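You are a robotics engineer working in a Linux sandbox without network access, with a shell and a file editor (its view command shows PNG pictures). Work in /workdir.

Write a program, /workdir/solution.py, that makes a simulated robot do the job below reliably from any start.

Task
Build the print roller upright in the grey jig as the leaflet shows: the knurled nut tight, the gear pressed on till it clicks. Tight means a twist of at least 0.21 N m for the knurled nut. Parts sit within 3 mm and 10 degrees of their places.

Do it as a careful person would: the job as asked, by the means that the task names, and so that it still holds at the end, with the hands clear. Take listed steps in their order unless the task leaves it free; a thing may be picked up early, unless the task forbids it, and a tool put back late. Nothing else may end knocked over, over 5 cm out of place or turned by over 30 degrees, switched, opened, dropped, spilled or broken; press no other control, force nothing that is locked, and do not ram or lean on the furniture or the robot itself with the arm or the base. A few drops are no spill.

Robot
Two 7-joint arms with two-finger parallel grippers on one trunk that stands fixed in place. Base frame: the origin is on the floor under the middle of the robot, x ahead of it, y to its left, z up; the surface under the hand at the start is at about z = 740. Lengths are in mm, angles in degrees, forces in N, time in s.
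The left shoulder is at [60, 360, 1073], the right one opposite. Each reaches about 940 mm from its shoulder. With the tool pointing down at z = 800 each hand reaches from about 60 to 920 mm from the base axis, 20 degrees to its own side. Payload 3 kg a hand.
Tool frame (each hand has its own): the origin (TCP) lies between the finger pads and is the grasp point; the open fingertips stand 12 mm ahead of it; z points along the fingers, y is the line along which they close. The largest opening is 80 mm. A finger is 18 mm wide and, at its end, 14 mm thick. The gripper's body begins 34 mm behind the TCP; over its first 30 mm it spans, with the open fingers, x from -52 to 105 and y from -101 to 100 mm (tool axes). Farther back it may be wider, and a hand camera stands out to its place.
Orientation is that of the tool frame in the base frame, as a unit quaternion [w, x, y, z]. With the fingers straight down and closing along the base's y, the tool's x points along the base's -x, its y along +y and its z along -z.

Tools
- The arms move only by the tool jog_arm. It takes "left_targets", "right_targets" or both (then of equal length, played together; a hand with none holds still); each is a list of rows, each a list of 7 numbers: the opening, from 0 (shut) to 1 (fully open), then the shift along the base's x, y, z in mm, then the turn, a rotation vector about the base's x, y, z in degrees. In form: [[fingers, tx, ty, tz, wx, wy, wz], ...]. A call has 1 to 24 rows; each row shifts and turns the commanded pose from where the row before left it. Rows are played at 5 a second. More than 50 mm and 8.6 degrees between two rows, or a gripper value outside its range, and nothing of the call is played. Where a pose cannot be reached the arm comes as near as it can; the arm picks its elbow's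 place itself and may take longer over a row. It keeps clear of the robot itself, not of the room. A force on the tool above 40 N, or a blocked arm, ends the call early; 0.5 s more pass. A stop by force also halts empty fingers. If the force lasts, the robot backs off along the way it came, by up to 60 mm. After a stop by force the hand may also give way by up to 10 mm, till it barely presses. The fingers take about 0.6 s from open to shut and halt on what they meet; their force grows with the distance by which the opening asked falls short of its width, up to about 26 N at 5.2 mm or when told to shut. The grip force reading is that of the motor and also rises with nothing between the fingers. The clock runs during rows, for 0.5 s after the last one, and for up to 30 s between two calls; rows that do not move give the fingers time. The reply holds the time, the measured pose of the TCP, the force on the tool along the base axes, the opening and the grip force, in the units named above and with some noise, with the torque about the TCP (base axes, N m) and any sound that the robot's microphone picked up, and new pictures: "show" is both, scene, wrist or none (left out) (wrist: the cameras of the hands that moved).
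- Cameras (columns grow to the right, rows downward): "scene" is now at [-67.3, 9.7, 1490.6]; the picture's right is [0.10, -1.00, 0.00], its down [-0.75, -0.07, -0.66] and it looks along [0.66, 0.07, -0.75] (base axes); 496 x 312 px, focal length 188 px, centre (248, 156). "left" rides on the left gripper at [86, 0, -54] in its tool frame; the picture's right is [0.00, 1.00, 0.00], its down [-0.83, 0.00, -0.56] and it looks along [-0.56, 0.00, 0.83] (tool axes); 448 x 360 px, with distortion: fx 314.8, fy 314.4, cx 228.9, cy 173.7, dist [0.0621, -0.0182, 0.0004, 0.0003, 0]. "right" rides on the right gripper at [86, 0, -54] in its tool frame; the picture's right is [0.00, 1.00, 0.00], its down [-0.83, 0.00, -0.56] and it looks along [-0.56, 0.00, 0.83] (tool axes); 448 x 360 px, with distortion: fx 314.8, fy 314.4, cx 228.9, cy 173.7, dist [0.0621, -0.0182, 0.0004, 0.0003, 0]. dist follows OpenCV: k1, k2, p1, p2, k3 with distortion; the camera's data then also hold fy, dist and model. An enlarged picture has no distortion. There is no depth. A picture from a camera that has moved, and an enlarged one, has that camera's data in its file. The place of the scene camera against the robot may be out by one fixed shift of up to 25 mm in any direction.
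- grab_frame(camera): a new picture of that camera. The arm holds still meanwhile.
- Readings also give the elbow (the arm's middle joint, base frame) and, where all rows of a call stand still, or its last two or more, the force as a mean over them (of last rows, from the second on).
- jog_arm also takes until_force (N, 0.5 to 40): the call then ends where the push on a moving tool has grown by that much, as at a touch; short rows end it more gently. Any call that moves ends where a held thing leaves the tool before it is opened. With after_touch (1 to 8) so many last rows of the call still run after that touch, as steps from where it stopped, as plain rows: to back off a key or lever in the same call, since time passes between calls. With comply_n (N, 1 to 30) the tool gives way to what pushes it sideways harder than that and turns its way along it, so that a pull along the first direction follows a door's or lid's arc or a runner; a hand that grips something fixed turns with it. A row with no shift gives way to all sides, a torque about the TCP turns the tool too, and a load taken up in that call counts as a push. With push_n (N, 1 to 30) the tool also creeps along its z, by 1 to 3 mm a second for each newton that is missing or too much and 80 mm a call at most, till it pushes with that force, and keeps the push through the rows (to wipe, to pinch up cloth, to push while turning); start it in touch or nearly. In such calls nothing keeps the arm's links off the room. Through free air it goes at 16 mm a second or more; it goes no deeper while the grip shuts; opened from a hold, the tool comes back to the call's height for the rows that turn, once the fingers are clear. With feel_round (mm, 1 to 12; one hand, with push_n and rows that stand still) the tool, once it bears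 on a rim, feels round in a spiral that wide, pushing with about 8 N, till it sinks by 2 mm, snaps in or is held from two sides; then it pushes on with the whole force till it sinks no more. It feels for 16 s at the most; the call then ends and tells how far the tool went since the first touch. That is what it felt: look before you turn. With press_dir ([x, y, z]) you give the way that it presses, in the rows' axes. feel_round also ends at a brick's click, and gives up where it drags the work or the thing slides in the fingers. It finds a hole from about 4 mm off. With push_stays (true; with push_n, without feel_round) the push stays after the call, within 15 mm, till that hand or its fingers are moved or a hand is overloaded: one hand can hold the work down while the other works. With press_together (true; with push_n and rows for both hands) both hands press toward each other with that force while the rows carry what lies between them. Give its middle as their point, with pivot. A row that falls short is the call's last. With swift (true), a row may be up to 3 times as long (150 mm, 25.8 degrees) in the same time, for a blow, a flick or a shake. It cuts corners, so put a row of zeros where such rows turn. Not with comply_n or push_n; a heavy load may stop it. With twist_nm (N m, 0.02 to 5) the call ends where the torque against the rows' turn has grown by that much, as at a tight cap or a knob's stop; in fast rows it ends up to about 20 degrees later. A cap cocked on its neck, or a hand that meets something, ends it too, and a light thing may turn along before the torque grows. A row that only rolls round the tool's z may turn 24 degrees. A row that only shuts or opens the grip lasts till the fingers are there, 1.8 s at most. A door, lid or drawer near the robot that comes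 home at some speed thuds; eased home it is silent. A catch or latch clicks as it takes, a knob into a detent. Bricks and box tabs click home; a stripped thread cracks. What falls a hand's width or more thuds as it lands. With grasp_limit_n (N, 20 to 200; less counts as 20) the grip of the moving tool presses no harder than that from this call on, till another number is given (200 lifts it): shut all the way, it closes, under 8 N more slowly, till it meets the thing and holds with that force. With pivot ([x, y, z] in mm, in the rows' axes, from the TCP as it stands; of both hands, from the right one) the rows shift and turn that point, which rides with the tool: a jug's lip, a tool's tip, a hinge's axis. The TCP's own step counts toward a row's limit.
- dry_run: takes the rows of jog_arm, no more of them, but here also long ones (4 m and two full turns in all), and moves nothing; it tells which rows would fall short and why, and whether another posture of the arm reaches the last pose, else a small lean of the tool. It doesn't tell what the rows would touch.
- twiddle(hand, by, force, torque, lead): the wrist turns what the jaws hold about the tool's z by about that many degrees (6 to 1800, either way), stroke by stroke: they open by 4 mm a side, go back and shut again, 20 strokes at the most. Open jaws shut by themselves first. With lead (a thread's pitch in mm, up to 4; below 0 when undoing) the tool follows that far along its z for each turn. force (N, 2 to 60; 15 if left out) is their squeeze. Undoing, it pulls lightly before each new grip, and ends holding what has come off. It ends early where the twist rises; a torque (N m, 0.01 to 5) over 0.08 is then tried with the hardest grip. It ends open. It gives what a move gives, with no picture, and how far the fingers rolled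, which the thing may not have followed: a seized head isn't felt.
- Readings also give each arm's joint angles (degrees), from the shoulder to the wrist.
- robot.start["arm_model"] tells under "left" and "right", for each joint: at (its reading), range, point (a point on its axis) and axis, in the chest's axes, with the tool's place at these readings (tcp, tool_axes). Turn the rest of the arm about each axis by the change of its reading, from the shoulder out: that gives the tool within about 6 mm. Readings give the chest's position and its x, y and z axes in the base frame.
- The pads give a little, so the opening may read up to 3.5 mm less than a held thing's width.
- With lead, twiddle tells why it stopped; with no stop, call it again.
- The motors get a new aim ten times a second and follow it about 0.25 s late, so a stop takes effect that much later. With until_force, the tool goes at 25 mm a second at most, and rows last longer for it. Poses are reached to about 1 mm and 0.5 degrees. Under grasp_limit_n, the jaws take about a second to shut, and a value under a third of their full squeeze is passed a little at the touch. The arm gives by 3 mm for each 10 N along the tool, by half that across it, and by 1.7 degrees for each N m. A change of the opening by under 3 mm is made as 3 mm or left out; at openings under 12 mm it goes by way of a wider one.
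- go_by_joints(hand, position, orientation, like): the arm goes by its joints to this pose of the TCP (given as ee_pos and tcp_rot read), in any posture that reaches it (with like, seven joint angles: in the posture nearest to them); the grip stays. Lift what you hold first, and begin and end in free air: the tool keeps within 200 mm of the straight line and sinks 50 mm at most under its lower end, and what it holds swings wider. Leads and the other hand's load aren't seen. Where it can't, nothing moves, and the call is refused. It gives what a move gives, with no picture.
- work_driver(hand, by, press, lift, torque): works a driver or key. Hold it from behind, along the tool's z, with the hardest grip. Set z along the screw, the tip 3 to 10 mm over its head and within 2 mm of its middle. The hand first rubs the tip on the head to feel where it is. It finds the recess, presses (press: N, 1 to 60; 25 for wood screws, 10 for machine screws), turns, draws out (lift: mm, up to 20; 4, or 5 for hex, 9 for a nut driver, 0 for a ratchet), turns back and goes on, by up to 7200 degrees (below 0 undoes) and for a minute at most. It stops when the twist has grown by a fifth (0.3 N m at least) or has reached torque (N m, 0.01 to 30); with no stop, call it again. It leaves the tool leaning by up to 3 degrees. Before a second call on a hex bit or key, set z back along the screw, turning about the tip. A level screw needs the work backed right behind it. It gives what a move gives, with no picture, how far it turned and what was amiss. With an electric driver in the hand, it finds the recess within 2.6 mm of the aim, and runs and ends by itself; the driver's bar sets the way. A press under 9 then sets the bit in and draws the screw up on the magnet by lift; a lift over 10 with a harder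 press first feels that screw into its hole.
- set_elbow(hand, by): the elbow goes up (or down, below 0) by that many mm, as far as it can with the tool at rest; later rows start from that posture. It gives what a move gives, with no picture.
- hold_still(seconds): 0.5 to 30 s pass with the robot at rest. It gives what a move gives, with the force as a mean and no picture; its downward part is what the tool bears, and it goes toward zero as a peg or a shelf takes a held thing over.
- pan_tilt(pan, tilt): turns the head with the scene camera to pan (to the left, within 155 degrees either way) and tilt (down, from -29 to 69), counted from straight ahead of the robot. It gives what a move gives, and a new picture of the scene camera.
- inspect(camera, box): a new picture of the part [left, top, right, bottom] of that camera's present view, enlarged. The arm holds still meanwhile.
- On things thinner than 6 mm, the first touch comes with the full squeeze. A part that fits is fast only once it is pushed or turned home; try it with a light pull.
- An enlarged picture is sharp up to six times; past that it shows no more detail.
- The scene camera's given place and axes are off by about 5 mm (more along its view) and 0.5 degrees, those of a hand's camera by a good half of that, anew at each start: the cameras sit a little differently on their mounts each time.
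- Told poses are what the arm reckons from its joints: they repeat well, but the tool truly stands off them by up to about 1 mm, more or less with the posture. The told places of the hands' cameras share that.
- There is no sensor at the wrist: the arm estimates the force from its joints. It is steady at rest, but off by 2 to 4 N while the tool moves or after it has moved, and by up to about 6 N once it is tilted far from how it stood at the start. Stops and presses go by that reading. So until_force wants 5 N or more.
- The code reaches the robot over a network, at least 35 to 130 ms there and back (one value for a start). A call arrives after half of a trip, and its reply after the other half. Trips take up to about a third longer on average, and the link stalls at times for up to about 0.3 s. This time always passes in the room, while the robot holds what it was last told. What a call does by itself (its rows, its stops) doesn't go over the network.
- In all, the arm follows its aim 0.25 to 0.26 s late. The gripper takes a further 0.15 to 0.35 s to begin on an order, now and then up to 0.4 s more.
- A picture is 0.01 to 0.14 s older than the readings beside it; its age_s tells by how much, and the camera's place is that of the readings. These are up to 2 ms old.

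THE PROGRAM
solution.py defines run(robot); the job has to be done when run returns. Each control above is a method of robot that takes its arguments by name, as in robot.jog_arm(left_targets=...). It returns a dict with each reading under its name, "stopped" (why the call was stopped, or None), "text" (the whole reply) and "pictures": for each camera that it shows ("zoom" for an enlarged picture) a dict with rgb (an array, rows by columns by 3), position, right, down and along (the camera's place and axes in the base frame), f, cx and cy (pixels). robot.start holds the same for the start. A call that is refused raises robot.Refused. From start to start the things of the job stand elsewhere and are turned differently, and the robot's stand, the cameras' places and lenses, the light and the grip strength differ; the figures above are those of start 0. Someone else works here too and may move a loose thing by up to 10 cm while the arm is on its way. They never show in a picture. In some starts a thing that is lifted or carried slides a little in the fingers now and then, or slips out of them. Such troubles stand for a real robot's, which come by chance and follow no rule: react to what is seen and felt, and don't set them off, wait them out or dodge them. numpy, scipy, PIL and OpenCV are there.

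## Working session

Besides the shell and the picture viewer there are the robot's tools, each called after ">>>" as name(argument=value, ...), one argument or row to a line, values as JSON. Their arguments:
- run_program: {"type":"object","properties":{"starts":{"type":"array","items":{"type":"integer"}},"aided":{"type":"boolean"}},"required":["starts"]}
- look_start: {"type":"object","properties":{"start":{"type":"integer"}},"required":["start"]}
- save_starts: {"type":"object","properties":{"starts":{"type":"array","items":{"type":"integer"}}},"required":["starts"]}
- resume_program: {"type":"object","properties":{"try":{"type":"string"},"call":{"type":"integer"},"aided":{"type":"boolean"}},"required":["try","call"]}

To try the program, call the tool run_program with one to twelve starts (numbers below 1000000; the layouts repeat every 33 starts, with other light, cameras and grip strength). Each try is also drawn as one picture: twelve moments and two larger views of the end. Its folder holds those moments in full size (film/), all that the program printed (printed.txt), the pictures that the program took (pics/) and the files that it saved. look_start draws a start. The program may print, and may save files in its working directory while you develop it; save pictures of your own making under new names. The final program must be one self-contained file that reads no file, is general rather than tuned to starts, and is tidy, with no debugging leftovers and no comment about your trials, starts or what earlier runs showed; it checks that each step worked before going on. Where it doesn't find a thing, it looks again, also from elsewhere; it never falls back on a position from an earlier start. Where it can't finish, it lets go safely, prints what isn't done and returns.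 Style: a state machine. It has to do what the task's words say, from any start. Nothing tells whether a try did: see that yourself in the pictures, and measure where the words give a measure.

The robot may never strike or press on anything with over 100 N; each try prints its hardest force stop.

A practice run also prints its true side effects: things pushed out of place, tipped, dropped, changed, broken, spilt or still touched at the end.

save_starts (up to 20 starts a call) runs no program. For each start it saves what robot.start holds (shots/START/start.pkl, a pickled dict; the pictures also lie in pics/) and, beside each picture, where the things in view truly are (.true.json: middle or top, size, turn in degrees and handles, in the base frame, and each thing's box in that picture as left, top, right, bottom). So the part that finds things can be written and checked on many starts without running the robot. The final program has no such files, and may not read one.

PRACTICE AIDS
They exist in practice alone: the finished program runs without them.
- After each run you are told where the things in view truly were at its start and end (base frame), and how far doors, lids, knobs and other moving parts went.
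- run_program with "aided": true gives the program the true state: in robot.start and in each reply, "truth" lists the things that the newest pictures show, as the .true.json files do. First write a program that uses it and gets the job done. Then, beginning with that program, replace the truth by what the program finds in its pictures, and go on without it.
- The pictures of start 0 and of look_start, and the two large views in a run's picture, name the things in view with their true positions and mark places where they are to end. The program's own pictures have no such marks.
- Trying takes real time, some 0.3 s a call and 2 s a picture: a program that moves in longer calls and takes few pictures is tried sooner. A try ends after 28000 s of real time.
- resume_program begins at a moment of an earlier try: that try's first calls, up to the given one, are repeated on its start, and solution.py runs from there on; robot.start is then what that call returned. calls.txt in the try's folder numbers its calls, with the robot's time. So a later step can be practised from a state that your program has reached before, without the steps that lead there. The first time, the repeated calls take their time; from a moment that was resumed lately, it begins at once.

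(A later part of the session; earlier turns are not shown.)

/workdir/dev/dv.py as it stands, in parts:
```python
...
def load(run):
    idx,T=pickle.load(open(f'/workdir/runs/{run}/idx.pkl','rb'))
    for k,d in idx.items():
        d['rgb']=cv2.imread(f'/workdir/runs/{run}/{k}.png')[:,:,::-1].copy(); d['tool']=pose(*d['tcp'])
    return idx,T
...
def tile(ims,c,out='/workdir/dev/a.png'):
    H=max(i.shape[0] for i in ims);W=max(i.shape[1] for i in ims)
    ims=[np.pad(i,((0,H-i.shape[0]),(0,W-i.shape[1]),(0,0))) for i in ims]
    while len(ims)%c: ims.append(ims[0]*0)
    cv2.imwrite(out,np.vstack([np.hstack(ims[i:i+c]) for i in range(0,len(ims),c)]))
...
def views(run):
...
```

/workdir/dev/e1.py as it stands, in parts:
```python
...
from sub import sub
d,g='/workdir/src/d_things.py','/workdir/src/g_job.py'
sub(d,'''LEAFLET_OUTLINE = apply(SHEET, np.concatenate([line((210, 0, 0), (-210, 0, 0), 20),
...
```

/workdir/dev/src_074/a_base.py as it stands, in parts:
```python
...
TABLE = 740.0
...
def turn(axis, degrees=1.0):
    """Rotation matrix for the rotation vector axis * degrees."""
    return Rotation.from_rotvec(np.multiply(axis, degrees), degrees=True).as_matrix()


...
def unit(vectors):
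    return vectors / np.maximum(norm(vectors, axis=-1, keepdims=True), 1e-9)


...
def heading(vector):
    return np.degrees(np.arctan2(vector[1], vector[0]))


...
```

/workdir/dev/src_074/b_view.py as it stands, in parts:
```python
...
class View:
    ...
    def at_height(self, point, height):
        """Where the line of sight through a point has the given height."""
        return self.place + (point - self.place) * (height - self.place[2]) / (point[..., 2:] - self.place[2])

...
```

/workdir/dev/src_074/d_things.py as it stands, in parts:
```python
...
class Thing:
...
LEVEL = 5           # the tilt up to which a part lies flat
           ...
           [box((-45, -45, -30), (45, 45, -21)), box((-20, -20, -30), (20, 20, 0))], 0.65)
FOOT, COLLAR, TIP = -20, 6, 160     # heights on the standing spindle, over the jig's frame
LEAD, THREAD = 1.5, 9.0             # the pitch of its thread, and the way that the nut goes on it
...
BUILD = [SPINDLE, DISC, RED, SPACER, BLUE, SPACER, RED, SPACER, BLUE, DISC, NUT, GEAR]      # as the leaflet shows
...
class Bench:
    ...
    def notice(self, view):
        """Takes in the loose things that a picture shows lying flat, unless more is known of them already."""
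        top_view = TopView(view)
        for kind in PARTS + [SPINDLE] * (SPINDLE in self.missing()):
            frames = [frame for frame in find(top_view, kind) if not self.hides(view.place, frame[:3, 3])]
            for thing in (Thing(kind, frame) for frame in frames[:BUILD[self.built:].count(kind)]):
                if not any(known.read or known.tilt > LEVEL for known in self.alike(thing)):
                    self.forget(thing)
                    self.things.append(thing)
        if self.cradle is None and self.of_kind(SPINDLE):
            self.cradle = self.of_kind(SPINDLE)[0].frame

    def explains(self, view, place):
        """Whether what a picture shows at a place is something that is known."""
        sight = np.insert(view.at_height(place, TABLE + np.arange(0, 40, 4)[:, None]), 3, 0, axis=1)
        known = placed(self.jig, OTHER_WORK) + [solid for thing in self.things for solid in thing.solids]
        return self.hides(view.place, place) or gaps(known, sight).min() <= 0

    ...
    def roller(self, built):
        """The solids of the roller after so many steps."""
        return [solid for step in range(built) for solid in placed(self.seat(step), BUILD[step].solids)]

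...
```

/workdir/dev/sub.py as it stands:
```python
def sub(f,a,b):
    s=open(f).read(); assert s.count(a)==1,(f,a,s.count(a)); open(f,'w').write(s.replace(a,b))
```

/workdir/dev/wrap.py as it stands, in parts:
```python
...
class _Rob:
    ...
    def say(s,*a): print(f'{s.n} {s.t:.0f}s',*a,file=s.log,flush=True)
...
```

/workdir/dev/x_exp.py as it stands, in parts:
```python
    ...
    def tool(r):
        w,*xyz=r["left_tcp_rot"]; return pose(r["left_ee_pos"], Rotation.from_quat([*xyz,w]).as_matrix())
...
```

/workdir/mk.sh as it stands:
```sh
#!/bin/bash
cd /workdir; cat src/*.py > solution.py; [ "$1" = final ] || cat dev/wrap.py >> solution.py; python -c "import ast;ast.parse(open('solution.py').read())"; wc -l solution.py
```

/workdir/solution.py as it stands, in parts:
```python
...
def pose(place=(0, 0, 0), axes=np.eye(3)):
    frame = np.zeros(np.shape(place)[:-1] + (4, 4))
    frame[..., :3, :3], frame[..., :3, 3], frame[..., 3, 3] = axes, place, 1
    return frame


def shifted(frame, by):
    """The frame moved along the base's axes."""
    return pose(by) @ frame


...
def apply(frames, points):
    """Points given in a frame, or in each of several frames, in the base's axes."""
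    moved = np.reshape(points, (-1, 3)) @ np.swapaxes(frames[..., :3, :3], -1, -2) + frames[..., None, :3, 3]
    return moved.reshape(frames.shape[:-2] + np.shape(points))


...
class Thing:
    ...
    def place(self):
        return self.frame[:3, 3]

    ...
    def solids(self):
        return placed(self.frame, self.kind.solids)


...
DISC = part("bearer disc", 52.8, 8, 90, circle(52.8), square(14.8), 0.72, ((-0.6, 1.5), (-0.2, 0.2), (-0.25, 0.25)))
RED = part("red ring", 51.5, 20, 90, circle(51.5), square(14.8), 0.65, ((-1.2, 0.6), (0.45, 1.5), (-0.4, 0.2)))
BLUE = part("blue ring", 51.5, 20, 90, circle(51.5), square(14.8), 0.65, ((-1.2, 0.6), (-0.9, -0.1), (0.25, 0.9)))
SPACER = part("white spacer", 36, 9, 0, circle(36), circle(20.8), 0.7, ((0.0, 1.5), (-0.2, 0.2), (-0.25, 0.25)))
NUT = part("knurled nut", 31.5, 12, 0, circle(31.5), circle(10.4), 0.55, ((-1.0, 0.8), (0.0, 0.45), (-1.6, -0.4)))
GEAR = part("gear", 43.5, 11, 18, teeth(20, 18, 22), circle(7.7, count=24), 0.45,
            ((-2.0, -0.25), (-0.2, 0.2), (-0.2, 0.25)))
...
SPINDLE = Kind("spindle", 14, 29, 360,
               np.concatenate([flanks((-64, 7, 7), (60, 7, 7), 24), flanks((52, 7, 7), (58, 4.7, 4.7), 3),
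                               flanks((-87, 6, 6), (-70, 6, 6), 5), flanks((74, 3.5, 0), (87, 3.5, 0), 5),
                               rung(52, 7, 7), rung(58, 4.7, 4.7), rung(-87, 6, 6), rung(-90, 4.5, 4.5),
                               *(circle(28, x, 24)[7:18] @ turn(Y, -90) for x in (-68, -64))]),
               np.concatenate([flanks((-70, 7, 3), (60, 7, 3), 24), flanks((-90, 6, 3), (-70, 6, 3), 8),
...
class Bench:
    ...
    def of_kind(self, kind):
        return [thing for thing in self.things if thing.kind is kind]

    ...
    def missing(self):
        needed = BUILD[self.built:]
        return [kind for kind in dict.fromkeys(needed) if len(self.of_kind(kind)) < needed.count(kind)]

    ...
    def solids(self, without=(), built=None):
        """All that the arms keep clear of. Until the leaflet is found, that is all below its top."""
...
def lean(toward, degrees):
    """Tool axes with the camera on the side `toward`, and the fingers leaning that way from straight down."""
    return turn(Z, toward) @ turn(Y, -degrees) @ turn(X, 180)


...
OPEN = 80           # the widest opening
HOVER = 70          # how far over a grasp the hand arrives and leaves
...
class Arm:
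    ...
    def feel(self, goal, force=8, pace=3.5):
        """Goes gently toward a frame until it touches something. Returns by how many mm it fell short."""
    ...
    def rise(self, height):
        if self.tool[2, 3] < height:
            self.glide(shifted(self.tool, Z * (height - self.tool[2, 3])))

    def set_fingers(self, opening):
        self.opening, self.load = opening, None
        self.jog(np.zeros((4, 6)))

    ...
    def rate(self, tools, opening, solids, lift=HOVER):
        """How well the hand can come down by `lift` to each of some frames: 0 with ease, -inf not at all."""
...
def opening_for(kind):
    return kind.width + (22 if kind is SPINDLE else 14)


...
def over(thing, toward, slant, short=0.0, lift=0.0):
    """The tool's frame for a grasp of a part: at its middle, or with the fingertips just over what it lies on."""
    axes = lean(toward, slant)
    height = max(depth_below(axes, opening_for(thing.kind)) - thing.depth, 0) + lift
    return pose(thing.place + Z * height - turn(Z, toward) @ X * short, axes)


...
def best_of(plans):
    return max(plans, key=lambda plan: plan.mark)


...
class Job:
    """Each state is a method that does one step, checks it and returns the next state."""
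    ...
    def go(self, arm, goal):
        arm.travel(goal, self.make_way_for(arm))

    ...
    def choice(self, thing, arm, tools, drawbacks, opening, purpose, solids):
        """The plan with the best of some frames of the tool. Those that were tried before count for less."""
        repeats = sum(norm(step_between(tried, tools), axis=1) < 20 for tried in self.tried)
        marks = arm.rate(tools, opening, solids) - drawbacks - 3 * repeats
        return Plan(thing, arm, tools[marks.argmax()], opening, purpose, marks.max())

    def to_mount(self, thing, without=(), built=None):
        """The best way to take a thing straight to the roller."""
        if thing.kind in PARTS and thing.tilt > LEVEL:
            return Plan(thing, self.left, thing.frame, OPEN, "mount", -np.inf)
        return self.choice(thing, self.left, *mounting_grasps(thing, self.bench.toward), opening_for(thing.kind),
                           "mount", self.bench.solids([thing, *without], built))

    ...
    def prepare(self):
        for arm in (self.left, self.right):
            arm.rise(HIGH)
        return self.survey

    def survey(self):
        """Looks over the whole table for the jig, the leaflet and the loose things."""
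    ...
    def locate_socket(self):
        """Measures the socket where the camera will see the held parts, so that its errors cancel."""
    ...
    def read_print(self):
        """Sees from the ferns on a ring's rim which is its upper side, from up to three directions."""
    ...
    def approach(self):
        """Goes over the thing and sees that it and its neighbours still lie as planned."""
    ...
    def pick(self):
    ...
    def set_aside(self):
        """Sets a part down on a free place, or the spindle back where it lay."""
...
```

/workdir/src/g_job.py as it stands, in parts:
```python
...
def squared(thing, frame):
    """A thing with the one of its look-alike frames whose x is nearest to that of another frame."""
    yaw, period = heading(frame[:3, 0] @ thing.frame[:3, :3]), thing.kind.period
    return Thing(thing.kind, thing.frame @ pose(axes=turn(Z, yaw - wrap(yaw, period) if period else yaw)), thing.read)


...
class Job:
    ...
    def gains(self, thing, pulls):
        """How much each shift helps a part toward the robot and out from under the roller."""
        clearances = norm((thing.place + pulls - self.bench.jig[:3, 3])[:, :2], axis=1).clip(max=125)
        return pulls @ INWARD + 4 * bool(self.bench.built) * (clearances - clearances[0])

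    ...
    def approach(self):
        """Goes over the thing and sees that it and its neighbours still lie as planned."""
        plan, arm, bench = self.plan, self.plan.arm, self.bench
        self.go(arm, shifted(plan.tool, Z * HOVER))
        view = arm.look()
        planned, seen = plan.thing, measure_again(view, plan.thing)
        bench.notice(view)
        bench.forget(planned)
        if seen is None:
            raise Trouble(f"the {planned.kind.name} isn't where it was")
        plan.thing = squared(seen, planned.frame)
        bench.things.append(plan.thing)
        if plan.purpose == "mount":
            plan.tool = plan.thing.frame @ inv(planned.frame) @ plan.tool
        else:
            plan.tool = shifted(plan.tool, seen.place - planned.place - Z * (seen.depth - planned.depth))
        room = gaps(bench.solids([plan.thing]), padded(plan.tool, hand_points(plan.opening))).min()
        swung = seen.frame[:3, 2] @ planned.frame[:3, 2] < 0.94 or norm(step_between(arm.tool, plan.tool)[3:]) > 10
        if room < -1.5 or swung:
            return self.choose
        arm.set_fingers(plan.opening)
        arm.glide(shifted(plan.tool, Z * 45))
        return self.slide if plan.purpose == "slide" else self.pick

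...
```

```bash
cd /workdir; grep -h "SLIDE" dev/o0.txt dev/o1.txt | sed 's/\[az[^]]*\]//g' | cut -c1-200; grep -h "approach slide" -B2 -A5 runs/06[79]_*/log.txt | grep "choose\|feel" | cut -c1-150 | head -12
cat > dev/x_near.py <<'E'

def run(robot):
    import pickle
    r=_Rob(robot); _R[:]=[r]
    try:
        j=Job(r); j.prepare(); j.survey(); j.locate_socket(); b=j.bench; L=j.left
        while True:
            if j.choose()==j.read_print: j.read_print(); continue
            if j.plan.thing.kind is SPINDLE: break
            s=j.approach
            while s!=j.choose: s=s()
        rng=np.random.default_rng(int(b.jig[0,3]*1000))
        sets=[[((DISC,),(-59,-16)),((SPACER,),(70,18))],[((RED,BLUE),(57,-45)),((NUT,),(-43,-2))],[((DISC,),(63,36)),((GEAR,),(-8,-46))],[((RED,BLUE),(56,8)),((SPACER,),(-30,44))]]
        for kinds,xy in sets[_SET(b)]:
            plans=[j.choice(t,L,np.array([over(t,a,0,lift=1.5) for a in range(0,360,15)]),0,opening_for(t.kind),'set aside',b.solids([t])) for t in b.things if t.kind in kinds]
            j.plan=best_of(plans)
            if j.approach()!=j.pick: continue
            j.pick(); k=L.load.kind; s=apply(b.jig,(*xy,-30+8+14))
            tools=np.array([pose(s,lean(a,0)) for a in range(0,360,5)])
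            m=L.rate(tools,k.width+6,b.solids()); r.say('PLACE',k.name,xy,m.max())
            if m.max()==-np.inf: tools=shifted(tools,Z*12); m=L.rate(tools,k.width+6,b.solids())
            if m.max()==-np.inf: j.set_aside(); continue
            t=tools[m.argmax()]; j.go(L,shifted(t,Z*HOVER)); L.feel(t); L.set_fingers(k.width+6); L.rise(L.tool[2,3]+HOVER); L.set_fingers(OPEN)
        j.plan=j.to_mount(b.of_kind(SPINDLE)[0]); s=j.approach
        while s!=j.choose: s=s()
        j.prepare=lambda: j.choose
        ch=j.choose
        def choose():
            return j.withdraw if b.built>=3 and all(norm((t.place-b.jig[:3,3])[:2])>85 for t in b.things) and not b.missing() else ch()
        j.choose=choose; j.run()
    finally: pickle.dump(_views,open('views.pkl','wb'))
def _SET(b):
    g=b.of_kind(GEAR)[0].place[:2]
    return int(np.argmin([norm(g-p) for p in ((402,184),(390,-86),(532,366),(532,51))]))
E
./mk.sh; cat dev/x_near.py >> solution.py
```

```text
0 103s 4.4 side-90 0:l-blu[878 150] 0:SLIDE whi[871. 250.] o60 az30 m-25 j4=50 [-86.6 -50.    0. ] 0:l-whi[784 199] spindle m-16 6:l-red[658 202]
6 133s 1.4 side90 0:l-whi[834 188] 0:l-blu[825 109] 0:SLIDE red[943. 306.] o75 az40 m-16 j4=40 [-96.59 -25.88   0.  ] 0:l-red[846 280] spindle m-9
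48 150s choose 0 approach ('white spacer', 'left', 'slide', -16.6, '[925.8 329.3 760.9] az-20.0 up[ 26.9  -9.8 -49.6]') 12 14.2
55 181s     feel 1.8 [927.1 329.6 759.3]
61 192s choose 0 approach ('white spacer', 'left', 'set aside', -7.5, '[894.  285.2 756.4] az0.0 up[ 14.8  -0.  -55.3]') 12 7.3
67 210s     feel 0.8 [895.1 285.7 755.7]
1538 solution.py
```

>>> run_program(
  starts=[630,644,655,627],
  aided=true,
)

```text
start 630: the program ran to its end; ended at 777 s after 317 calls; force stops 0; side effects: none; picture: runs/075_start630/film.png
truly, at the start (base frame, mm): square spindle middle [713.0, 270.0, 769.0], turned 0.0 degrees; bearer disc middle [439.0, 68.0, 744.0], turned -96.0 degrees; red print ring middle [437.0, -15.0, 750.0], turned 177.0 degrees; white spacer middle [632.0, 206.0, 744.0], turned 13.0 degrees; blue print ring middle [349.0, -120.0, 750.0], turned 152.0 degrees; white spacer middle [507.0, 116.0, 744.0], turned 169.0 degrees; red print ring middle [797.0, 62.0, 750.0], turned 168.0 degrees; white spacer middle [554.0, 273.0, 744.0], turned -121.0 degrees; blue print ring middle [812.0, 204.0, 750.0], turned -20.0 degrees; bearer disc middle [635.0, 121.0, 744.0], turned 117.0 degrees; knurled nut middle [554.0, 32.0, 746.0], turned 133.0 degrees; black drive gear middle [402.0, 184.0, 745.0], turned -81.0 degrees; leaflet middle [769.0, 421.0, 873.0], turned -1.0 degrees
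truly, at the end (base frame, mm): square spindle middle [715.0, 135.0, 840.0], turned 0.0 degrees; bearer disc middle [581.0, 170.0, 744.0], turned -16.0 degrees; red print ring middle [716.0, 135.0, 794.0], turned -179.0 degrees; blue print ring middle [349.0, -120.0, 750.0], turned 152.0 degrees; red print ring middle [715.0, 135.0, 852.0], turned -90.0 degrees; blue print ring middle [715.0, 135.0, 823.0], turned 0.0 degrees; bearer disc middle [716.0, 135.0, 780.0], turned -179.0 degrees; knurled nut middle [554.0, 32.0, 746.0], turned 133.0 degrees; black drive gear middle [402.0, 184.0, 745.0], turned -81.0 degrees
Not done: white spacer, blue ring, bearer disc, knurled nut, gear

start 644: the program ran to its end; ended at 837 s after 255 calls; force stops 0; side effects: none; picture: runs/075_start644/film.png
truly, at the start (base frame, mm): square spindle middle [713.0, 270.0, 769.0], turned 0.0 degrees; bearer disc middle [309.0, 154.0, 744.0], turned 54.0 degrees; red print ring middle [537.0, -148.0, 750.0], turned 89.0 degrees; white spacer middle [391.0, 137.0, 744.0], turned 61.0 degrees; blue print ring middle [626.0, 58.0, 750.0], turned 86.0 degrees; white spacer middle [495.0, 240.0, 744.0], turned -145.0 degrees; red print ring middle [590.0, 154.0, 750.0], turned 155.0 degrees; white spacer middle [705.0, -45.0, 744.0], turned -163.0 degrees; blue print ring middle [812.0, 48.0, 750.0], turned -27.0 degrees; bearer disc middle [445.0, 347.0, 744.0], turned -87.0 degrees; knurled nut middle [557.0, 39.0, 746.0], turned -33.0 degrees; black drive gear middle [390.0, -86.0, 745.0], turned 59.0 degrees; leaflet middle [729.0, 426.0, 873.0], turned -1.0 degrees; feed table middle [937.0, 83.0, 757.0], turned 0.0 degrees
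truly, at the end (base frame, mm): square spindle middle [715.0, 135.0, 840.0], turned 0.0 degrees; bearer disc middle [309.0, 154.0, 744.0], turned 54.0 degrees; red print ring middle [775.0, 89.0, 755.0], turned -140.0 degrees; blue print ring middle [715.0, 134.0, 823.0], turned 90.0 degrees; white spacer middle [715.0, 135.0, 837.0], turned -145.0 degrees; red print ring middle [716.0, 134.0, 794.0], turned -180.0 degrees; white spacer middle [705.0, -45.0, 744.0], turned -163.0 degrees; blue print ring middle [600.0, -56.0, 750.0], turned -26.0 degrees; bearer disc middle [715.0, 134.0, 780.0], turned -90.0 degrees; knurled nut middle [672.0, 133.0, 754.0], turned -33.0 degrees; black drive gear middle [390.0, -86.0, 745.0], turned 59.0 degrees
choose: no hand can get at the red ring
The red ring isn't on the roller.
choose: no hand can get at the red ring
choose: no hand can get at the red ring
choose: no hand can get at the red ring
choose: no hand can get at the red ring
choose: no hand can get at the red ring
choose: no hand can get at the red ring
choose: no hand can get at the red ring
Not done: red ring, white spacer, blue ring, bearer disc, knurled nut, gear

start 655: the program ran to its end; ended at 486 s after 198 calls; force stops 0; side effects: none; picture: runs/075_start655/film.png
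truly, at the start (base frame, mm): square spindle middle [713.0, 320.0, 769.0], turned 0.0 degrees; bearer disc middle [597.0, 225.0, 744.0], turned 18.0 degrees; red print ring middle [559.0, 137.0, 750.0], turned -67.0 degrees; white spacer middle [292.0, 211.0, 744.0], turned -91.0 degrees; blue print ring middle [714.0, -17.0, 750.0], turned -3.0 degrees; white spacer middle [384.0, 19.0, 744.0], turned -68.0 degrees; red print ring middle [823.0, 176.0, 750.0], turned -126.0 degrees; white spacer middle [831.0, 100.0, 744.0], turned 176.0 degrees; blue print ring middle [553.0, -13.0, 750.0], turned -158.0 degrees; bearer disc middle [423.0, 113.0, 744.0], turned -148.0 degrees; knurled nut middle [796.0, -13.0, 746.0], turned -51.0 degrees; black drive gear middle [532.0, 366.0, 745.0], turned 141.0 degrees; leaflet middle [812.0, 460.0, 873.0], turned 3.0 degrees
truly, at the end (base frame, mm): square spindle middle [715.0, 185.0, 840.0], turned 0.0 degrees; bearer disc middle [715.0, 186.0, 780.0], turned 90.0 degrees; red print ring middle [559.0, 137.0, 750.0], turned -67.0 degrees; white spacer middle [292.0, 211.0, 744.0], turned -91.0 degrees; blue print ring middle [714.0, -17.0, 750.0], turned -3.0 degrees; white spacer middle [384.0, 19.0, 744.0], turned -68.0 degrees; red print ring middle [715.0, 185.0, 794.0], turned -180.0 degrees; blue print ring middle [553.0, -13.0, 750.0], turned -158.0 degrees; bearer disc middle [596.0, 287.0, 744.0], turned -155.0 degrees; black drive gear middle [449.0, -98.0, 745.0], turned -135.0 degrees
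approach: the gear isn't where it was
set_aside: the bearer disc slipped out of the fingers
mount: the red ring slipped out of the fingers
Not done: white spacer, blue ring, white spacer, red ring, white spacer, blue ring, bearer disc, knurled nut, gear

start 627: the program ran to its end; ended at 1027 s after 313 calls; force stops 0; side effects: none; picture: runs/075_start627/film.png
truly, at the start (base frame, mm): square spindle middle [763.0, 270.0, 769.0], turned 0.0 degrees; bearer disc middle [618.0, 109.0, 744.0], turned -75.0 degrees; red print ring middle [591.0, -108.0, 750.0], turned -66.0 degrees; white spacer middle [698.0, 13.0, 744.0], turned -93.0 degrees; blue print ring middle [400.0, 153.0, 750.0], turned 72.0 degrees; white spacer middle [443.0, 328.0, 744.0], turned -161.0 degrees; red print ring middle [658.0, 202.0, 750.0], turned 61.0 degrees; white spacer middle [871.0, 250.0, 744.0], turned -33.0 degrees; blue print ring middle [878.0, 150.0, 750.0], turned -6.0 degrees; bearer disc middle [558.0, 208.0, 744.0], turned 97.0 degrees; knurled nut middle [474.0, 44.0, 746.0], turned 86.0 degrees; black drive gear middle [532.0, 51.0, 745.0], turned -94.0 degrees; leaflet middle [727.0, 413.0, 873.0], turned 1.0 degrees
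truly, at the end (base frame, mm): square spindle middle [765.0, 135.0, 840.0], turned 0.0 degrees; bearer disc middle [765.0, 136.0, 780.0], turned -90.0 degrees; red print ring middle [825.0, 143.0, 755.0], turned 114.0 degrees; white spacer middle [653.0, 93.0, 744.0], turned -21.0 degrees; blue print ring middle [765.0, 135.0, 823.0], turned 90.0 degrees; white spacer middle [765.0, 134.0, 837.0], turned -127.0 degrees; red print ring middle [765.0, 135.0, 794.0], turned -90.0 degrees; blue print ring middle [450.0, -105.0, 750.0], turned -5.0 degrees; bearer disc middle [558.0, 208.0, 744.0], turned 97.0 degrees; knurled nut middle [474.0, 44.0, 746.0], turned 86.0 degrees; black drive gear middle [532.0, 51.0, 745.0], turned -94.0 degrees; leaflet middle [727.0, 413.0, 873.0], turned 1.0 degrees
pick: the fingers closed to 0 mm, not on the white spacer
choose: no hand can get at the red ring
The red ring isn't on the roller.
choose: no hand can get at the red ring
choose: no hand can get at the red ring
choose: no hand can get at the red ring
choose: no hand can get at the red ring
choose: no hand can get at the red ring
choose: no hand can get at the red ring
choose: no hand can get at the red ring
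Not done: red ring, white spacer, blue ring, bearer disc, knurled nut, gear
```

```bash
cd /workdir; for s in 630 644 655 627; do echo == $s; sed -n '/PLACE/,$p' runs/075_start$s/log.txt | grep -v "travel\|grip\|touch\|refused\| load \|inspect" | grep -A2 "PLACE\|slide\|fallen look\|seek" | grep -v "^--\|feel 0\|'mount'" | cut -c1-175 | awk '!/fallen look/ || $7+0>0.6 || $6+0>0.6' | head -19; done
```

```text
== 630
89 221s PLACE bearer disc (-59, -16) -5.103402633820365
91 228s     feel 2.0 [656.7 118.2 763.9]
99 241s   approach pick 1.0 [631.3 205.3 744.5] az0.0 up[ 0.   0.  57.3] true [632.0, 206.0, 744.0] yaw 13.0 tilt 0
102 248s PLACE white spacer (70, 18) 0.0
112 269s   approach pick 0.9 [712.6 270.  769. ] az0.3 up[ 0.   0.  57.3] true [713.0, 270.0, 769.0] yaw 0.0 tilt 90
131 307s choose 1 approach ('white spacer', 'left', 'slide', -13.2, '[789.3 149.  761.7] az-120.0 up[ -9.8 -32.9 -45.9]') 11 7.6
137 327s   approach slide 1.0 [785.3 153.6 744.5] az0.0 up[ 0.   0.  57.3] true [786.0, 153.0, 744.0] yaw -17.0 tilt 0
139 334s     feel 1.9 [790.8 151.  763.4]
144 341s choose 1 approach ('white spacer', 'left', 'slide', -16.1, '[818.6 126.2 762.9] az-110.0 up[ -5.5 -38.4 -42.2]') 11 7.2
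149 356s   approach slide 1.0 [800.7 129.3 744.5] az0.0 up[ 0.   0.  57.3] true [801.0, 129.0, 744.0] yaw -17.0 tilt 0
156 370s choose 1 approach ('white spacer', 'left', 'slide', -26.4, '[821.8 117.4 762.9] az-110.0 up[ -5.5 -38.4 -42.2]') 11 6.1
161 383s   approach slide 0.98 [804.2 120.4 744.5] az0.0 up[ 0.   0.  57.3] true [804.0, 120.0, 744.0] yaw -19.0 tilt 0
== 644
57 149s PLACE red ring (57, -45) 0.0
59 157s     feel 1.7 [772.5  90.1 763.6]
67 172s   approach pick 1.0 [557.7  40.1 746. ] az0.0 up[ 0.   0.  57.3] true [557.0, 39.0, 746.0] yaw -33.0 tilt 0
70 178s PLACE knurled nut (-43, -2) -inf
80 198s   approach pick 0.93 [713.  270.8 769. ] az0.1 up[ 0.   0.  57.3] true [713.0, 270.0, 769.0] yaw 0.0 tilt 90
104 262s   approach pick 0.99 [444.2 347.9 744. ] az4.9 up[ 0.   0.  57.3] true [445.0, 347.0, 744.0] yaw 3.0 tilt 0
215 579s choose 6 seek None 5 0.0
218 583s !! choose no hand can get at the red ring
219 614s choose 6 seek None 5 0.0
222 617s !! choose no hand can get at the red ring
223 648s choose 6 seek None 5 0.0
226 651s !! choose no hand can get at the red ring
227 682s choose 6 seek None 5 0.0
230 685s !! choose no hand can get at the red ring
231 716s choose 6 seek None 5 0.0
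237 722s !! choose no hand can get at the red ring
238 754s choose 6 seek None 5 0.0
250 770s !! choose no hand can get at the red ring
251 802s choose 6 seek None 5 0.0
== 655
57 152s PLACE bearer disc (63, 36) 0.0
68 174s   approach pick 0.95 [532.2 365.8 745.5] az-1.2 up[ 0.   0.  57.3] true [532.0, 366.0, 745.0] yaw -39.0 tilt 0
71 181s PLACE gear (-8, -46) -inf
74 192s     feel 1.5 [707.  140.  772.5]
82 205s   approach pick 0.89 [714.6 320.6 769. ] az-0.1 up[ 0.   0.  57.3] true [713.0, 320.0, 769.0] yaw 0.0 tilt 90
100 238s choose 1 approach ('gear', 'left', 'set aside', -21.0, '[706.6 130.3 756.8] az90.0 up[  0.   40.5 -40.5]') 11 13.6
103 256s    fallen measure_again gear 0.57 flat 0.54 [706.5 130.8 747. ] az-6.5 up[ 0.4  4.  57.2] true [707.0, 132.0, 751.0] yaw -45.0 tilt 17
105 260s choose 1 seek ('gear', 'left', 'set aside', -21.0, '[706.6 130.3 756.8] az90.0 up[  0.   40.5 -40.5]') 10 0.0
108 262s choose 1 approach ('gear', 'left', 'set aside', -20.0, '[707.3 128.9 756.8] az90.0 up[  0.   40.5 -40.5]') 11 12.1
111 278s    fallen measure_again gear 0.64 flat 0.57 [706.3 131.  748.1] az-6.6 up[ 0.3  6.8 56.9] true [707.0, 132.0, 751.0] yaw -45.0 tilt 17
155 389s choose 2 seek ('bearer disc', 'left', 'set aside', -16.3, '[777.3 222.8 757. ] az-120.0 up[-18.4 -31.9 -43.9]') 9 0.0
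161 403s    fallen read_print red ring 0.93 flat 0.69 [447.8 244.8 750.4] az-0.3 up[-0.2 -0.8 57.3] fern 0.77 0.52 true [449.0, 247.0, 750.0] yaw -1.0 tilt 0
177 443s    fallen read_print red ring 0.90 flat 1.0 [500.8 241.4 750.2] az-0.8 up[ 0.1 -0.4 57.3] fern 0.74 0.46 true [503.0, 237.0, 750.0] yaw -1.0 tilt 0
== 627
70 178s PLACE red ring (56, 8) -12.725769937422895
72 188s     feel 1.4 [821.3 142.9 763.3]
80 204s   approach pick 1.0 [698.   13.  744.5] az0.0 up[ 0.   0.  57.3] true [698.0, 13.0, 744.0] yaw -3.0 tilt 0
83 210s PLACE white spacer (-30, 44) -inf
85 218s     feel 1.3 [735.5 179.1 772.8]
93 232s   approach pick 0.91 [763.1 270.1 769. ] az-0.1 up[ 0.   0.  57.3] true [763.0, 270.0, 769.0] yaw 0.0 tilt 90
117 293s   approach pick 1.0 [618.5 109.3 744. ] az15.4 up[ 0.   0.  57.3] true [618.0, 109.0, 744.0] yaw 15.0 tilt 0
236 651s   approach pick 1.0 [373.4 257.1 744.5] az0.0 up[ 0.   0.  57.3] true [374.0, 257.0, 744.0] yaw 24.0 tilt 0
256 714s choose 6 seek None 5 0.0
259 716s !! choose no hand can get at the red ring
260 748s choose 6 seek None 5 0.0
263 751s !! choose no hand can get at the red ring
264 782s choose 6 seek None 5 0.0
267 785s !! choose no hand can get at the red ring
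268 818s choose 6 seek None 5 0.0
271 826s !! choose no hand can get at the red ring
272 857s choose 6 seek None 5 0.0
281 869s choose 6 approach ('white spacer', 'left', 'set aside', -18.3, '[730.3 180.  756.8] az-50.0 up[ 26.  -31.  -40.5]') 6 8.1
286 888s   approach pick 1.0 [735.  179.6 744.5] az0.0 up[ 0.   0.  57.3] true [735.0, 179.0, 752.0] yaw -8.0 tilt 0
```

```bash
cd /workdir && python - <<'E'
import sys,re; sys.path.insert(0,'dev')
from sub import sub
d='src/d_things.py'; g='src/g_job.py'
sub(d,"""FOOT, COLLAR, TIP = -20, 6, 160 ""","""PLATE = np.array([45, 45, 8])       # half the width and length of its plate, and its thickness
FOOT, COLLAR, TIP = -20, 6, 160 """)
sub(d,"""            for thing in (Thing(kind, frame) for frame in frames[:BUILD[self.built:].count(kind)]):
""","""            for thing in (self.borne(view, Thing(kind, frame)) for frame in frames[:BUILD[self.built:].count(kind)]):
""")
sub(d,"""    def explains(self, view, place):
""","""    def borne(self, view, thing):
        \"\"\"A thing as it has to lie: one that seems to lie flat across the jig's plate is on that, or leans on it.\"\"\"
        place, radius = apply(inv(self.jig), thing.place) * [1, 1, 0], thing.kind.width / 2
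        outward = self.jig[:3, :3] @ (place - place.clip(-PLATE, PLATE))
        if thing.kind is SPINDLE or LEVEL < thing.tilt < 180 - LEVEL or norm(outward) > radius - 2:
            return thing
        tilt = turn(np.cross(Z, unit(outward)), heading((radius + norm(outward), PLATE[2])))
        thing = Thing(thing.kind, pose(thing.place, tilt @ thing.frame[:3, :3]), thing.read)
        thing.frame[:3, 3] = view.at_height(thing.place, TABLE + thing.depth + (0 if outward.any() else PLATE[2]))
        return thing

    def explains(self, view, place):
""")
sub(g,"""        plan.thing = squared(seen, planned.frame)
""","""        plan.thing = seen = squared(bench.borne(view, seen), planned.frame)
""")
sub(g,'''        """How much each shift helps a part toward the robot and out from under the roller."""
        clearances = norm((thing.place + pulls - self.bench.jig[:3, 3])[:, :2], axis=1).clip(max=125)
''','''        """How much each shift helps a part toward the robot, and out from beside or behind the roller."""
        places = (thing.place + pulls - self.bench.jig[:3, 3])[:, :2]
        behind = unit((self.bench.jig[:3, 3] - self.left.chain.points[0])[:2])
        clearances = norm(places - np.outer((places @ behind).clip(0), behind), axis=1).clip(max=120)
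''')
E
awk 'length>120' src/*.py; cd dev; export OMP_NUM_THREADS=1 OPENBLAS_NUM_THREADS=1; (timeout 570 python near3.py 1 > /tmp/k1.txt &  timeout 570 python near3.py 2 > /tmp/k2.txt; wait); cat /tmp/k1.txt /tmp/k2.txt | grep "NO\|slide.*slide\|aside -[12][0-9]"; cat /tmp/k1.txt /tmp/k2.txt | wc -l
```

```text
 6 gear [44  8] r46 t0  NOWAY, slide-17 az-110 o75 [ 0 40], set aside -10 40s
 0 bear [63 36] r74 t8  slide-13 az-90 o60 [-70  70], set aside -17 27s
19 bear [97 51] r110 t0  NONE 10s
 0 knur [21 61] r65 t0  slide-14 az-80 o75 [-49  49], NONE 22s
 3 red  [54  5] r55 t10  NOWAY, slide-13 az-100 o45 [ 0 60], set aside -10 40s
 0 red  [ 76 -36] r85 t0  NONE 10s
19 red  [84 -5] r85 t0  NONE 9s
 0 gear [ 67 -22] r71 t0  NONE 9s
 6 whit [ 53 -18] r56 t13  NONE 8s
 0 gear [ 91 -65] r113 t0  NONE 11s
19 whit [ 86 -29] r91 t0  NONE 10s
 0 bear [87 23] r91 t0  slide-16 az-90 o0 [-10  38], slide-15 az-70 o45 [-60  34], set aside -10 23s
 0 knur [ 67 -30] r74 t0  NONE 10s
 3 bear [ 78 -39] r88 t0  slide-19 az70 o0 [-5 -8], slide-14 az80 o0 [-50 -86], mount -1 23s
38
```

```bash
cd /workdir && sed -i 's/j.choose=choose; j.run()/j.choose=choose; j.MOST_REPEATS=1; j.run()/' dev/x_near.py && ./mk.sh; cat dev/x_near.py >> solution.py
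```

```text
1552 solution.py
```

>>> run_program(
  starts=[630,644,655,627],
  aided=true,
)

```text
start 630: the program ran to its end; ended at 470 s after 203 calls; force stops 0; side effects: none; picture: runs/076_start630/film.png
truly, at the start (base frame, mm): square spindle middle [713.0, 270.0, 769.0], turned 0.0 degrees; bearer disc middle [439.0, 68.0, 744.0], turned -96.0 degrees; red print ring middle [437.0, -15.0, 750.0], turned 177.0 degrees; white spacer middle [632.0, 206.0, 744.0], turned 13.0 degrees; blue print ring middle [349.0, -120.0, 750.0], turned 152.0 degrees; white spacer middle [507.0, 116.0, 744.0], turned 169.0 degrees; red print ring middle [797.0, 62.0, 750.0], turned 168.0 degrees; white spacer middle [554.0, 273.0, 744.0], turned -121.0 degrees; blue print ring middle [812.0, 204.0, 750.0], turned -20.0 degrees; bearer disc middle [635.0, 121.0, 744.0], turned 117.0 degrees; knurled nut middle [554.0, 32.0, 746.0], turned 133.0 degrees; black drive gear middle [402.0, 184.0, 745.0], turned -81.0 degrees; leaflet middle [769.0, 421.0, 873.0], turned -1.0 degrees
truly, at the end (base frame, mm): square spindle middle [715.0, 135.0, 840.0], turned 0.0 degrees; bearer disc middle [477.0, -157.0, 744.0], turned -20.0 degrees; red print ring middle [716.0, 135.0, 794.0], turned -180.0 degrees; white spacer middle [784.0, 189.0, 744.0], turned -79.0 degrees; blue print ring middle [349.0, -120.0, 750.0], turned 152.0 degrees; white spacer middle [507.0, 116.0, 744.0], turned 169.0 degrees; red print ring middle [600.0, 119.0, 750.0], turned -147.0 degrees; white spacer middle [554.0, 273.0, 744.0], turned -121.0 degrees; blue print ring middle [602.0, -106.0, 750.0], turned -25.0 degrees; bearer disc middle [715.0, 135.0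, 780.0], turned -180.0 degrees; knurled nut middle [554.0, 32.0, 746.0], turned 133.0 degrees; black drive gear middle [402.0, 184.0, 745.0], turned -81.0 degrees
Not done: white spacer, blue ring, white spacer, red ring, white spacer, blue ring, bearer disc, knurled nut, gear

start 644: the program ran to its end; ended at 1013 s after 387 calls; force stops 0; side effects: none; picture: runs/076_start644/film.png
truly, at the start (base frame, mm): square spindle middle [713.0, 270.0, 769.0], turned 0.0 degrees; bearer disc middle [309.0, 154.0, 744.0], turned 54.0 degrees; red print ring middle [537.0, -148.0, 750.0], turned 89.0 degrees; white spacer middle [391.0, 137.0, 744.0], turned 61.0 degrees; blue print ring middle [626.0, 58.0, 750.0], turned 86.0 degrees; white spacer middle [495.0, 240.0, 744.0], turned -145.0 degrees; red print ring middle [590.0, 154.0, 750.0], turned 155.0 degrees; white spacer middle [705.0, -45.0, 744.0], turned -163.0 degrees; blue print ring middle [812.0, 48.0, 750.0], turned -27.0 degrees; bearer disc middle [445.0, 347.0, 744.0], turned -87.0 degrees; knurled nut middle [557.0, 39.0, 746.0], turned -33.0 degrees; black drive gear middle [390.0, -86.0, 745.0], turned 59.0 degrees; leaflet middle [729.0, 426.0, 873.0], turned -1.0 degrees; feed table middle [937.0, 83.0, 757.0], turned 0.0 degrees
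truly, at the end (base frame, mm): square spindle middle [715.0, 135.0, 840.0], turned 0.0 degrees; bearer disc middle [716.0, 135.0, 894.0], turned 0.0 degrees; red print ring middle [716.0, 135.0, 851.0], turned 180.0 degrees; blue print ring middle [715.0, 135.0, 823.0], turned 90.0 degrees; red print ring middle [715.0, 135.0, 794.0], turned -180.0 degrees; blue print ring middle [716.0, 135.0, 880.0], turned 0.0 degrees; bearer disc middle [715.0, 135.0, 780.0], turned -90.0 degrees; knurled nut middle [602.0, 70.0, 746.0], turned -33.0 degrees; black drive gear middle [390.0, -86.0, 745.0], turned 59.0 degrees
Not done: knurled nut, gear

start 655: the program crashed; ended at 153 s after 59 calls; force stops 0; side effects: none; picture: runs/076_start655/film.png
truly, at the start (base frame, mm): square spindle middle [713.0, 320.0, 769.0], turned 0.0 degrees; bearer disc middle [597.0, 225.0, 744.0], turned 18.0 degrees; red print ring middle [559.0, 137.0, 750.0], turned -67.0 degrees; white spacer middle [292.0, 211.0, 744.0], turned -91.0 degrees; blue print ring middle [714.0, -17.0, 750.0], turned -3.0 degrees; white spacer middle [384.0, 19.0, 744.0], turned -68.0 degrees; red print ring middle [823.0, 176.0, 750.0], turned -126.0 degrees; white spacer middle [831.0, 100.0, 744.0], turned 176.0 degrees; blue print ring middle [553.0, -13.0, 750.0], turned -158.0 degrees; bearer disc middle [423.0, 113.0, 744.0], turned -148.0 degrees; knurled nut middle [796.0, -13.0, 746.0], turned -51.0 degrees; black drive gear middle [532.0, 366.0, 745.0], turned 141.0 degrees; leaflet middle [812.0, 460.0, 873.0], turned 3.0 degrees
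truly, at the end (base frame, mm): square spindle middle [713.0, 320.0, 769.0], turned 0.0 degrees; bearer disc middle [597.0, 225.0, 744.0], turned 18.0 degrees; red print ring middle [559.0, 137.0, 750.0], turned -67.0 degrees; white spacer middle [292.0, 211.0, 744.0], turned -91.0 degrees; blue print ring middle [714.0, -17.0, 750.0], turned -3.0 degrees; white spacer middle [384.0, 19.0, 744.0], turned -68.0 degrees; red print ring middle [449.0, 245.0, 750.0], turned 179.0 degrees; white spacer middle [831.0, 100.0, 744.0], turned 176.0 degrees; blue print ring middle [553.0, -13.0, 750.0], turned -158.0 degrees; bearer disc middle [781.0, 221.0, 748.0], turned -68.0 degrees; black drive gear middle [532.0, 366.0, 745.0], turned 141.0 degrees; feed table middle [937.0, 133.0, 757.0], turned 0.0 degrees; leaflet middle [812.0, 460.0, 873.0], turned 3.0 degrees
Traceback (most recent call last):
  File "solution.py", line 1575, in run
    t=tools[m.argmax()]; j.go(L,shifted(t,Z*HOVER)); L.feel(t); L.set_fingers(k.width+6); L.rise(L.tool[2,3]+HOVER); L.set_fingers(OPEN)
                                                     ~~~~~~^^^
  File "solution.py", line 1512, in g
    try: r=f(self,*a,**k)
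           ~^^^^^^^^^^^^^
  File "solution.py", line 771, in feel
    touched = self.glide(goal, pace, until_force=force)
  File "solution.py", line 765, in glide
    return self.jog(np.tile(step / count, (count, 1)), **options)
           ~~~~~~~~^^^^^^^^^^^^^^^^^^^^^^^^^^^^^^^^^^^^^^^^^^^^^^
  File "solution.py", line 754, in jog
    stopped = self.read(self.robot.jog_arm(**{f"{self.side}_targets": some.tolist()}, **options))["stopped"]
              ~~~~~~~~~^^^^^^^^^^^^^^^^^^^^^^^^^^^^^^^^^^^^^^^^^^^^^^^^^^^^^^^^^^^^^^^^^^^^^^^^^^
  File "solution.py", line 724, in read
    raise Trouble(f"the {name} slipped out of the fingers")
<run_path>.Trouble: the bearer disc slipped out of the fingers

start 627: the program ran to its end; ended at 1151 s after 385 calls; force stops 0; side effects: none; picture: runs/076_start627/film.png
truly, at the start (base frame, mm): square spindle middle [763.0, 270.0, 769.0], turned 0.0 degrees; bearer disc middle [618.0, 109.0, 744.0], turned -75.0 degrees; red print ring middle [591.0, -108.0, 750.0], turned -66.0 degrees; white spacer middle [698.0, 13.0, 744.0], turned -93.0 degrees; blue print ring middle [400.0, 153.0, 750.0], turned 72.0 degrees; white spacer middle [443.0, 328.0, 744.0], turned -161.0 degrees; red print ring middle [658.0, 202.0, 750.0], turned 61.0 degrees; white spacer middle [871.0, 250.0, 744.0], turned -33.0 degrees; blue print ring middle [878.0, 150.0, 750.0], turned -6.0 degrees; bearer disc middle [558.0, 208.0, 744.0], turned 97.0 degrees; knurled nut middle [474.0, 44.0, 746.0], turned 86.0 degrees; black drive gear middle [532.0, 51.0, 745.0], turned -94.0 degrees; leaflet middle [727.0, 413.0, 873.0], turned 1.0 degrees
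truly, at the end (base frame, mm): square spindle middle [765.0, 135.0, 840.0], turned 0.0 degrees; bearer disc middle [765.0, 135.0, 780.0], turned -90.0 degrees; red print ring middle [750.0, 226.0, 750.0], turned 119.0 degrees; white spacer middle [765.0, 135.0, 837.0], turned -1.0 degrees; blue print ring middle [765.0, 135.0, 823.0], turned 90.0 degrees; white spacer middle [443.0, 328.0, 744.0], turned -161.0 degrees; red print ring middle [765.0, 134.0, 794.0], turned -90.0 degrees; blue print ring middle [450.0, -104.0, 750.0], turned -1.0 degrees; bearer disc middle [558.0, 208.0, 744.0], turned 97.0 degrees; knurled nut middle [474.0, 44.0, 746.0], turned 86.0 degrees; black drive gear middle [532.0, 51.0, 745.0], turned -94.0 degrees; leaflet middle [727.0, 413.0, 873.0], turned 1.0 degrees
choose: no hand can get at the red ring
The red ring isn't on the roller.
Not done: red ring, white spacer, blue ring, bearer disc, knurled nut, gear
```

```bash
cd /workdir; for s in 630 644 655 627; do echo == $s; tac runs/076_start$s/log.txt | sed '/ spindle True/q' | tac | grep -v "travel\|grip\|touch\|refused\| load \|inspect\|read_print\|fallen" | grep -A2 "'slide'\|'set aside'\|seek" | grep -v "^--\|feel 0\|'mount'" | sed 's/ up\[[^]]*\]//' | cut -c1-150 | head -14; done
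```

```text
== 630
131 301s choose 1 approach ('white spacer', 'left', 'slide', -13.2, '[812.7 150.1 763.9] az-100.0') 11 10.2
137 324s   approach slide 1.0 [784.9 153.  744.5] az0.0 true [785.0, 153.0, 744.0] yaw 12.0 tilt 0
165 384s choose 2 approach ('bearer disc', 'left', 'set aside', -11.6, '[655.  115.7 761.9] az-169.7') 10 5.0
171 400s   approach pick 0.4 [654.9 117.8 750.1] az-21.4 true [656.0, 118.0, 749.0] yaw -22.0 tilt 11
== 644
102 262s choose 1 approach ('red ring', 'left', 'slide', -13.2, '[779.1  76.6 777.3] az80.0') 11 37.1
108 301s   approach slide 0.71 [777.3  90.6 754.6] az41.0 true [775.0, 90.0, 755.0] yaw 40.0 tilt 12
110 308s     feel 1.6 [780.6  75.7 775.9]
116 320s choose 1 seek ('red ring', 'left', 'slide', -13.2, '[780.1  76.3 777.3] az80.0') 10 0.0
122 357s choose 1 approach ('red ring', 'left', 'slide', -13.2, '[817.9 163.3 772.7] az-80.0') 11 29.2
127 398s   approach slide 0.93 [826.  148.7 750. ] az-35.9 true [826.0, 148.0, 750.0] yaw -36.0 tilt 0
130 407s     feel 3.6 [818.5 163.3 776.2]
139 442s choose 1 approach ('red ring', 'left', 'set aside', -7.7, '[805.2 223.1 756.4] az-90.0') 11 18.2
146 470s   approach pick 1.0 [805.1 223.  750. ] az-35.5 true [806.0, 222.0, 750.0] yaw -36.0 tilt 0
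351 920s choose 10 approach ('knurled nut', 'right', 'set aside', -15.1, '[665.5 132.5 768.1] az-180.0') 2 0.8
356 932s   approach choose 0.93 [673.  133.2 754. ] az-0.0 true [672.0, 133.0, 754.0] yaw -33.0 tilt 0
356 932s choose 10 approach ('knurled nut', 'left', 'slide', -18.4, '[637.1 142.7 771.6] az70.0') 2 12.5
364 961s   approach slide 1.0 [672.4 134.6 754. ] az-0.0 true [672.0, 133.0, 754.0] yaw -33.0 tilt 0
367 970s     feel 2.8 [636.3 143.5 774.4]
== 655
36 93s choose 0 approach ('red ring', 'left', 'set aside', -6.1, '[823.7 177.3 755.5] az10.0') 12 5.7
41 108s   approach pick 0.99 [824.  177.3 750. ] az-34.9 true [823.0, 176.0, 750.0] yaw -36.0 tilt 0
== 627
114 292s choose 1 approach ('red ring', 'left', 'slide', -13.2, '[819.  156.6 777.3] az-80.0') 11 13.5
120 317s   approach slide 0.79 [826.9 143.5 754.7] az23.0 true [825.0, 143.0, 755.0] yaw 24.0 tilt 12
123 326s     feel 5.3 [819.1 157.9 782.6]
132 358s choose 1 approach ('red ring', 'left', 'slide', -13.2, '[815.5 189.5 776.5] az-60.0') 11 18.0
138 387s   approach slide 0.93 [829.2 180.4 754.5] az21.8 true [827.0, 180.0, 755.0] yaw 23.0 tilt 11
141 395s     feel 6.9 [815.3 189.8 783.4]
146 405s choose 1 approach ('white spacer', 'left', 'set aside', -15.3, '[735.8 179.8 764.4] az-90.0') 11 9.5
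151 421s   approach choose 1.0 [735.7 180.7 750.8] az-0.0 true [736.0, 180.0, 752.0] yaw -7.0 tilt 0
151 421s choose 1 approach ('white spacer', 'left', 'set aside', -17.7, '[735.7 180.7 761.9] az120.0') 11 18.7
155 450s   approach choose 1.0 [735.4 179.6 752.5] az-0.0 true [736.0, 180.0, 752.0] yaw -7.0 tilt 0
155 450s choose 1 approach ('white spacer', 'left', 'set aside', -17.2, '[735.4 179.6 764.4] az-90.0') 11 22.9
159 482s   approach choose 1.0 [735.5 180.4 750.8] az-0.0 true [736.0, 180.0, 752.0] yaw -7.0 tilt 0
159 482s choose 1 approach ('white spacer', 'left', 'set aside', -20.7, '[735.5 180.4 761.9] az120.0') 11 21.3
163 514s   approach choose 1.0 [735.7 179.4 752.5] az-0.0 true [736.0, 180.0, 752.0] yaw -7.0 tilt 0
```

```bash
cd /workdir; grep -A12 "^108 " runs/076_start644/log.txt | cut -c1-200; cd dev; python - <<'E'
from dv import *
V=[v for v in views('076_start644') if 106<=v.n<=119]
ims=[]
for v in V:
    im=v.pic['rgb'][:,:,::-1].copy(); cv2.putText(im,str(v.n),(4,14),0,0.5,(0,255,255)); ims.append(im)
    print(v.n,v.place,[(t['centre'],t['tilt'],t['yaw']) for t in v.truth if t['name'].startswith('red')])
tile(ims[:3],3)
E
```

```text
108 301s   approach slide 0.71 [777.3  90.6 754.6] az41.0 up[10.5 -0.5 56.3] true [775.0, 90.0, 755.0] yaw 40.0 tilt 12
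110 308s     feel 1.6 [780.6  75.7 775.9]
116 320s choose 1 seek ('red ring', 'left', 'slide', -13.2, '[780.1  76.3 777.3] az80.0 up[ 12.8  26.6 -49.1]') 10 0.0
117 322s     travel left 2 [ 702.1  -37.8 1069.3] [ 37  37   2  68 -37  74 -84] [0 0 0 0 0 0 0] 0.1
119 323s choose 1 read_print ('red ring', 'left', 'slide', -13.2, '[817.9 163.3 772.7] az-80.0 up[ -2.1 -34.2 -45.9]') 11 31.4
120 355s     travel left 2 [825.2 298.5 950.1] [ -2  48   7  64   7  67 -90] [-1  0  2  0 -1  0  0] 0.1
122 357s    fallen read_print red ring 0.96 flat 0.71 [825.9 150.9 750.6] az-35.6 up[-0.1 -1.2 57.3] fern 0.74 0.48 true [826.0, 148.0, 750.0] yaw -36.0 tilt 0
122 357s choose 1 approach ('red ring', 'left', 'slide', -13.2, '[817.9 163.3 772.7] az-80.0 up[ -2.1 -34.2 -45.9]') 11 29.2
123 392s     travel left 2 [817.8 163.5 842.6] [ 4 60  5 61 37 61 84] [0 0 0 0 0 0 0] 0.2
127 398s   approach slide 0.93 [826.  148.7 750. ] az-35.9 up[ 0.   0.  57.3] true [826.0, 148.0, 750.0] yaw -36.0 tilt 0
129 406s     jog_arm {'until_force': 6} {'stopped': 'stopped in row 15 (left hand): touch'} [819.2, 163.2, 776.2] [-1.0, -0.6, 2.5] [-0.05, -0.07, 0.11]
130 407s     jog_arm {'until_force': 6} {'stopped': 'stopped in row 3 (left hand): touch'} [818.5, 163.3, 776.2] [-0.9, -0.8, 2.0] [0.03, -0.03, 0.06]
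130 407s     feel 3.6 [818.5 163.3 776.2]
106 [783.5  123.34 935.53] [([775.0, 90.0, 755.0], 12, -140.0), ([590.0, 154.0, 750.0], 0, 155.0)]
116 [735.28  36.46 931.  ] [([826.0, 148.0, 750.0], 0, -126.0), ([590.0, 154.0, 750.0], 0, 155.0)]
119 [ 733.22  -11.87 1160.62] [([826.0, 148.0, 750.0], 0, -126.0), ([590.0, 154.0, 750.0], 0, 155.0)]
```

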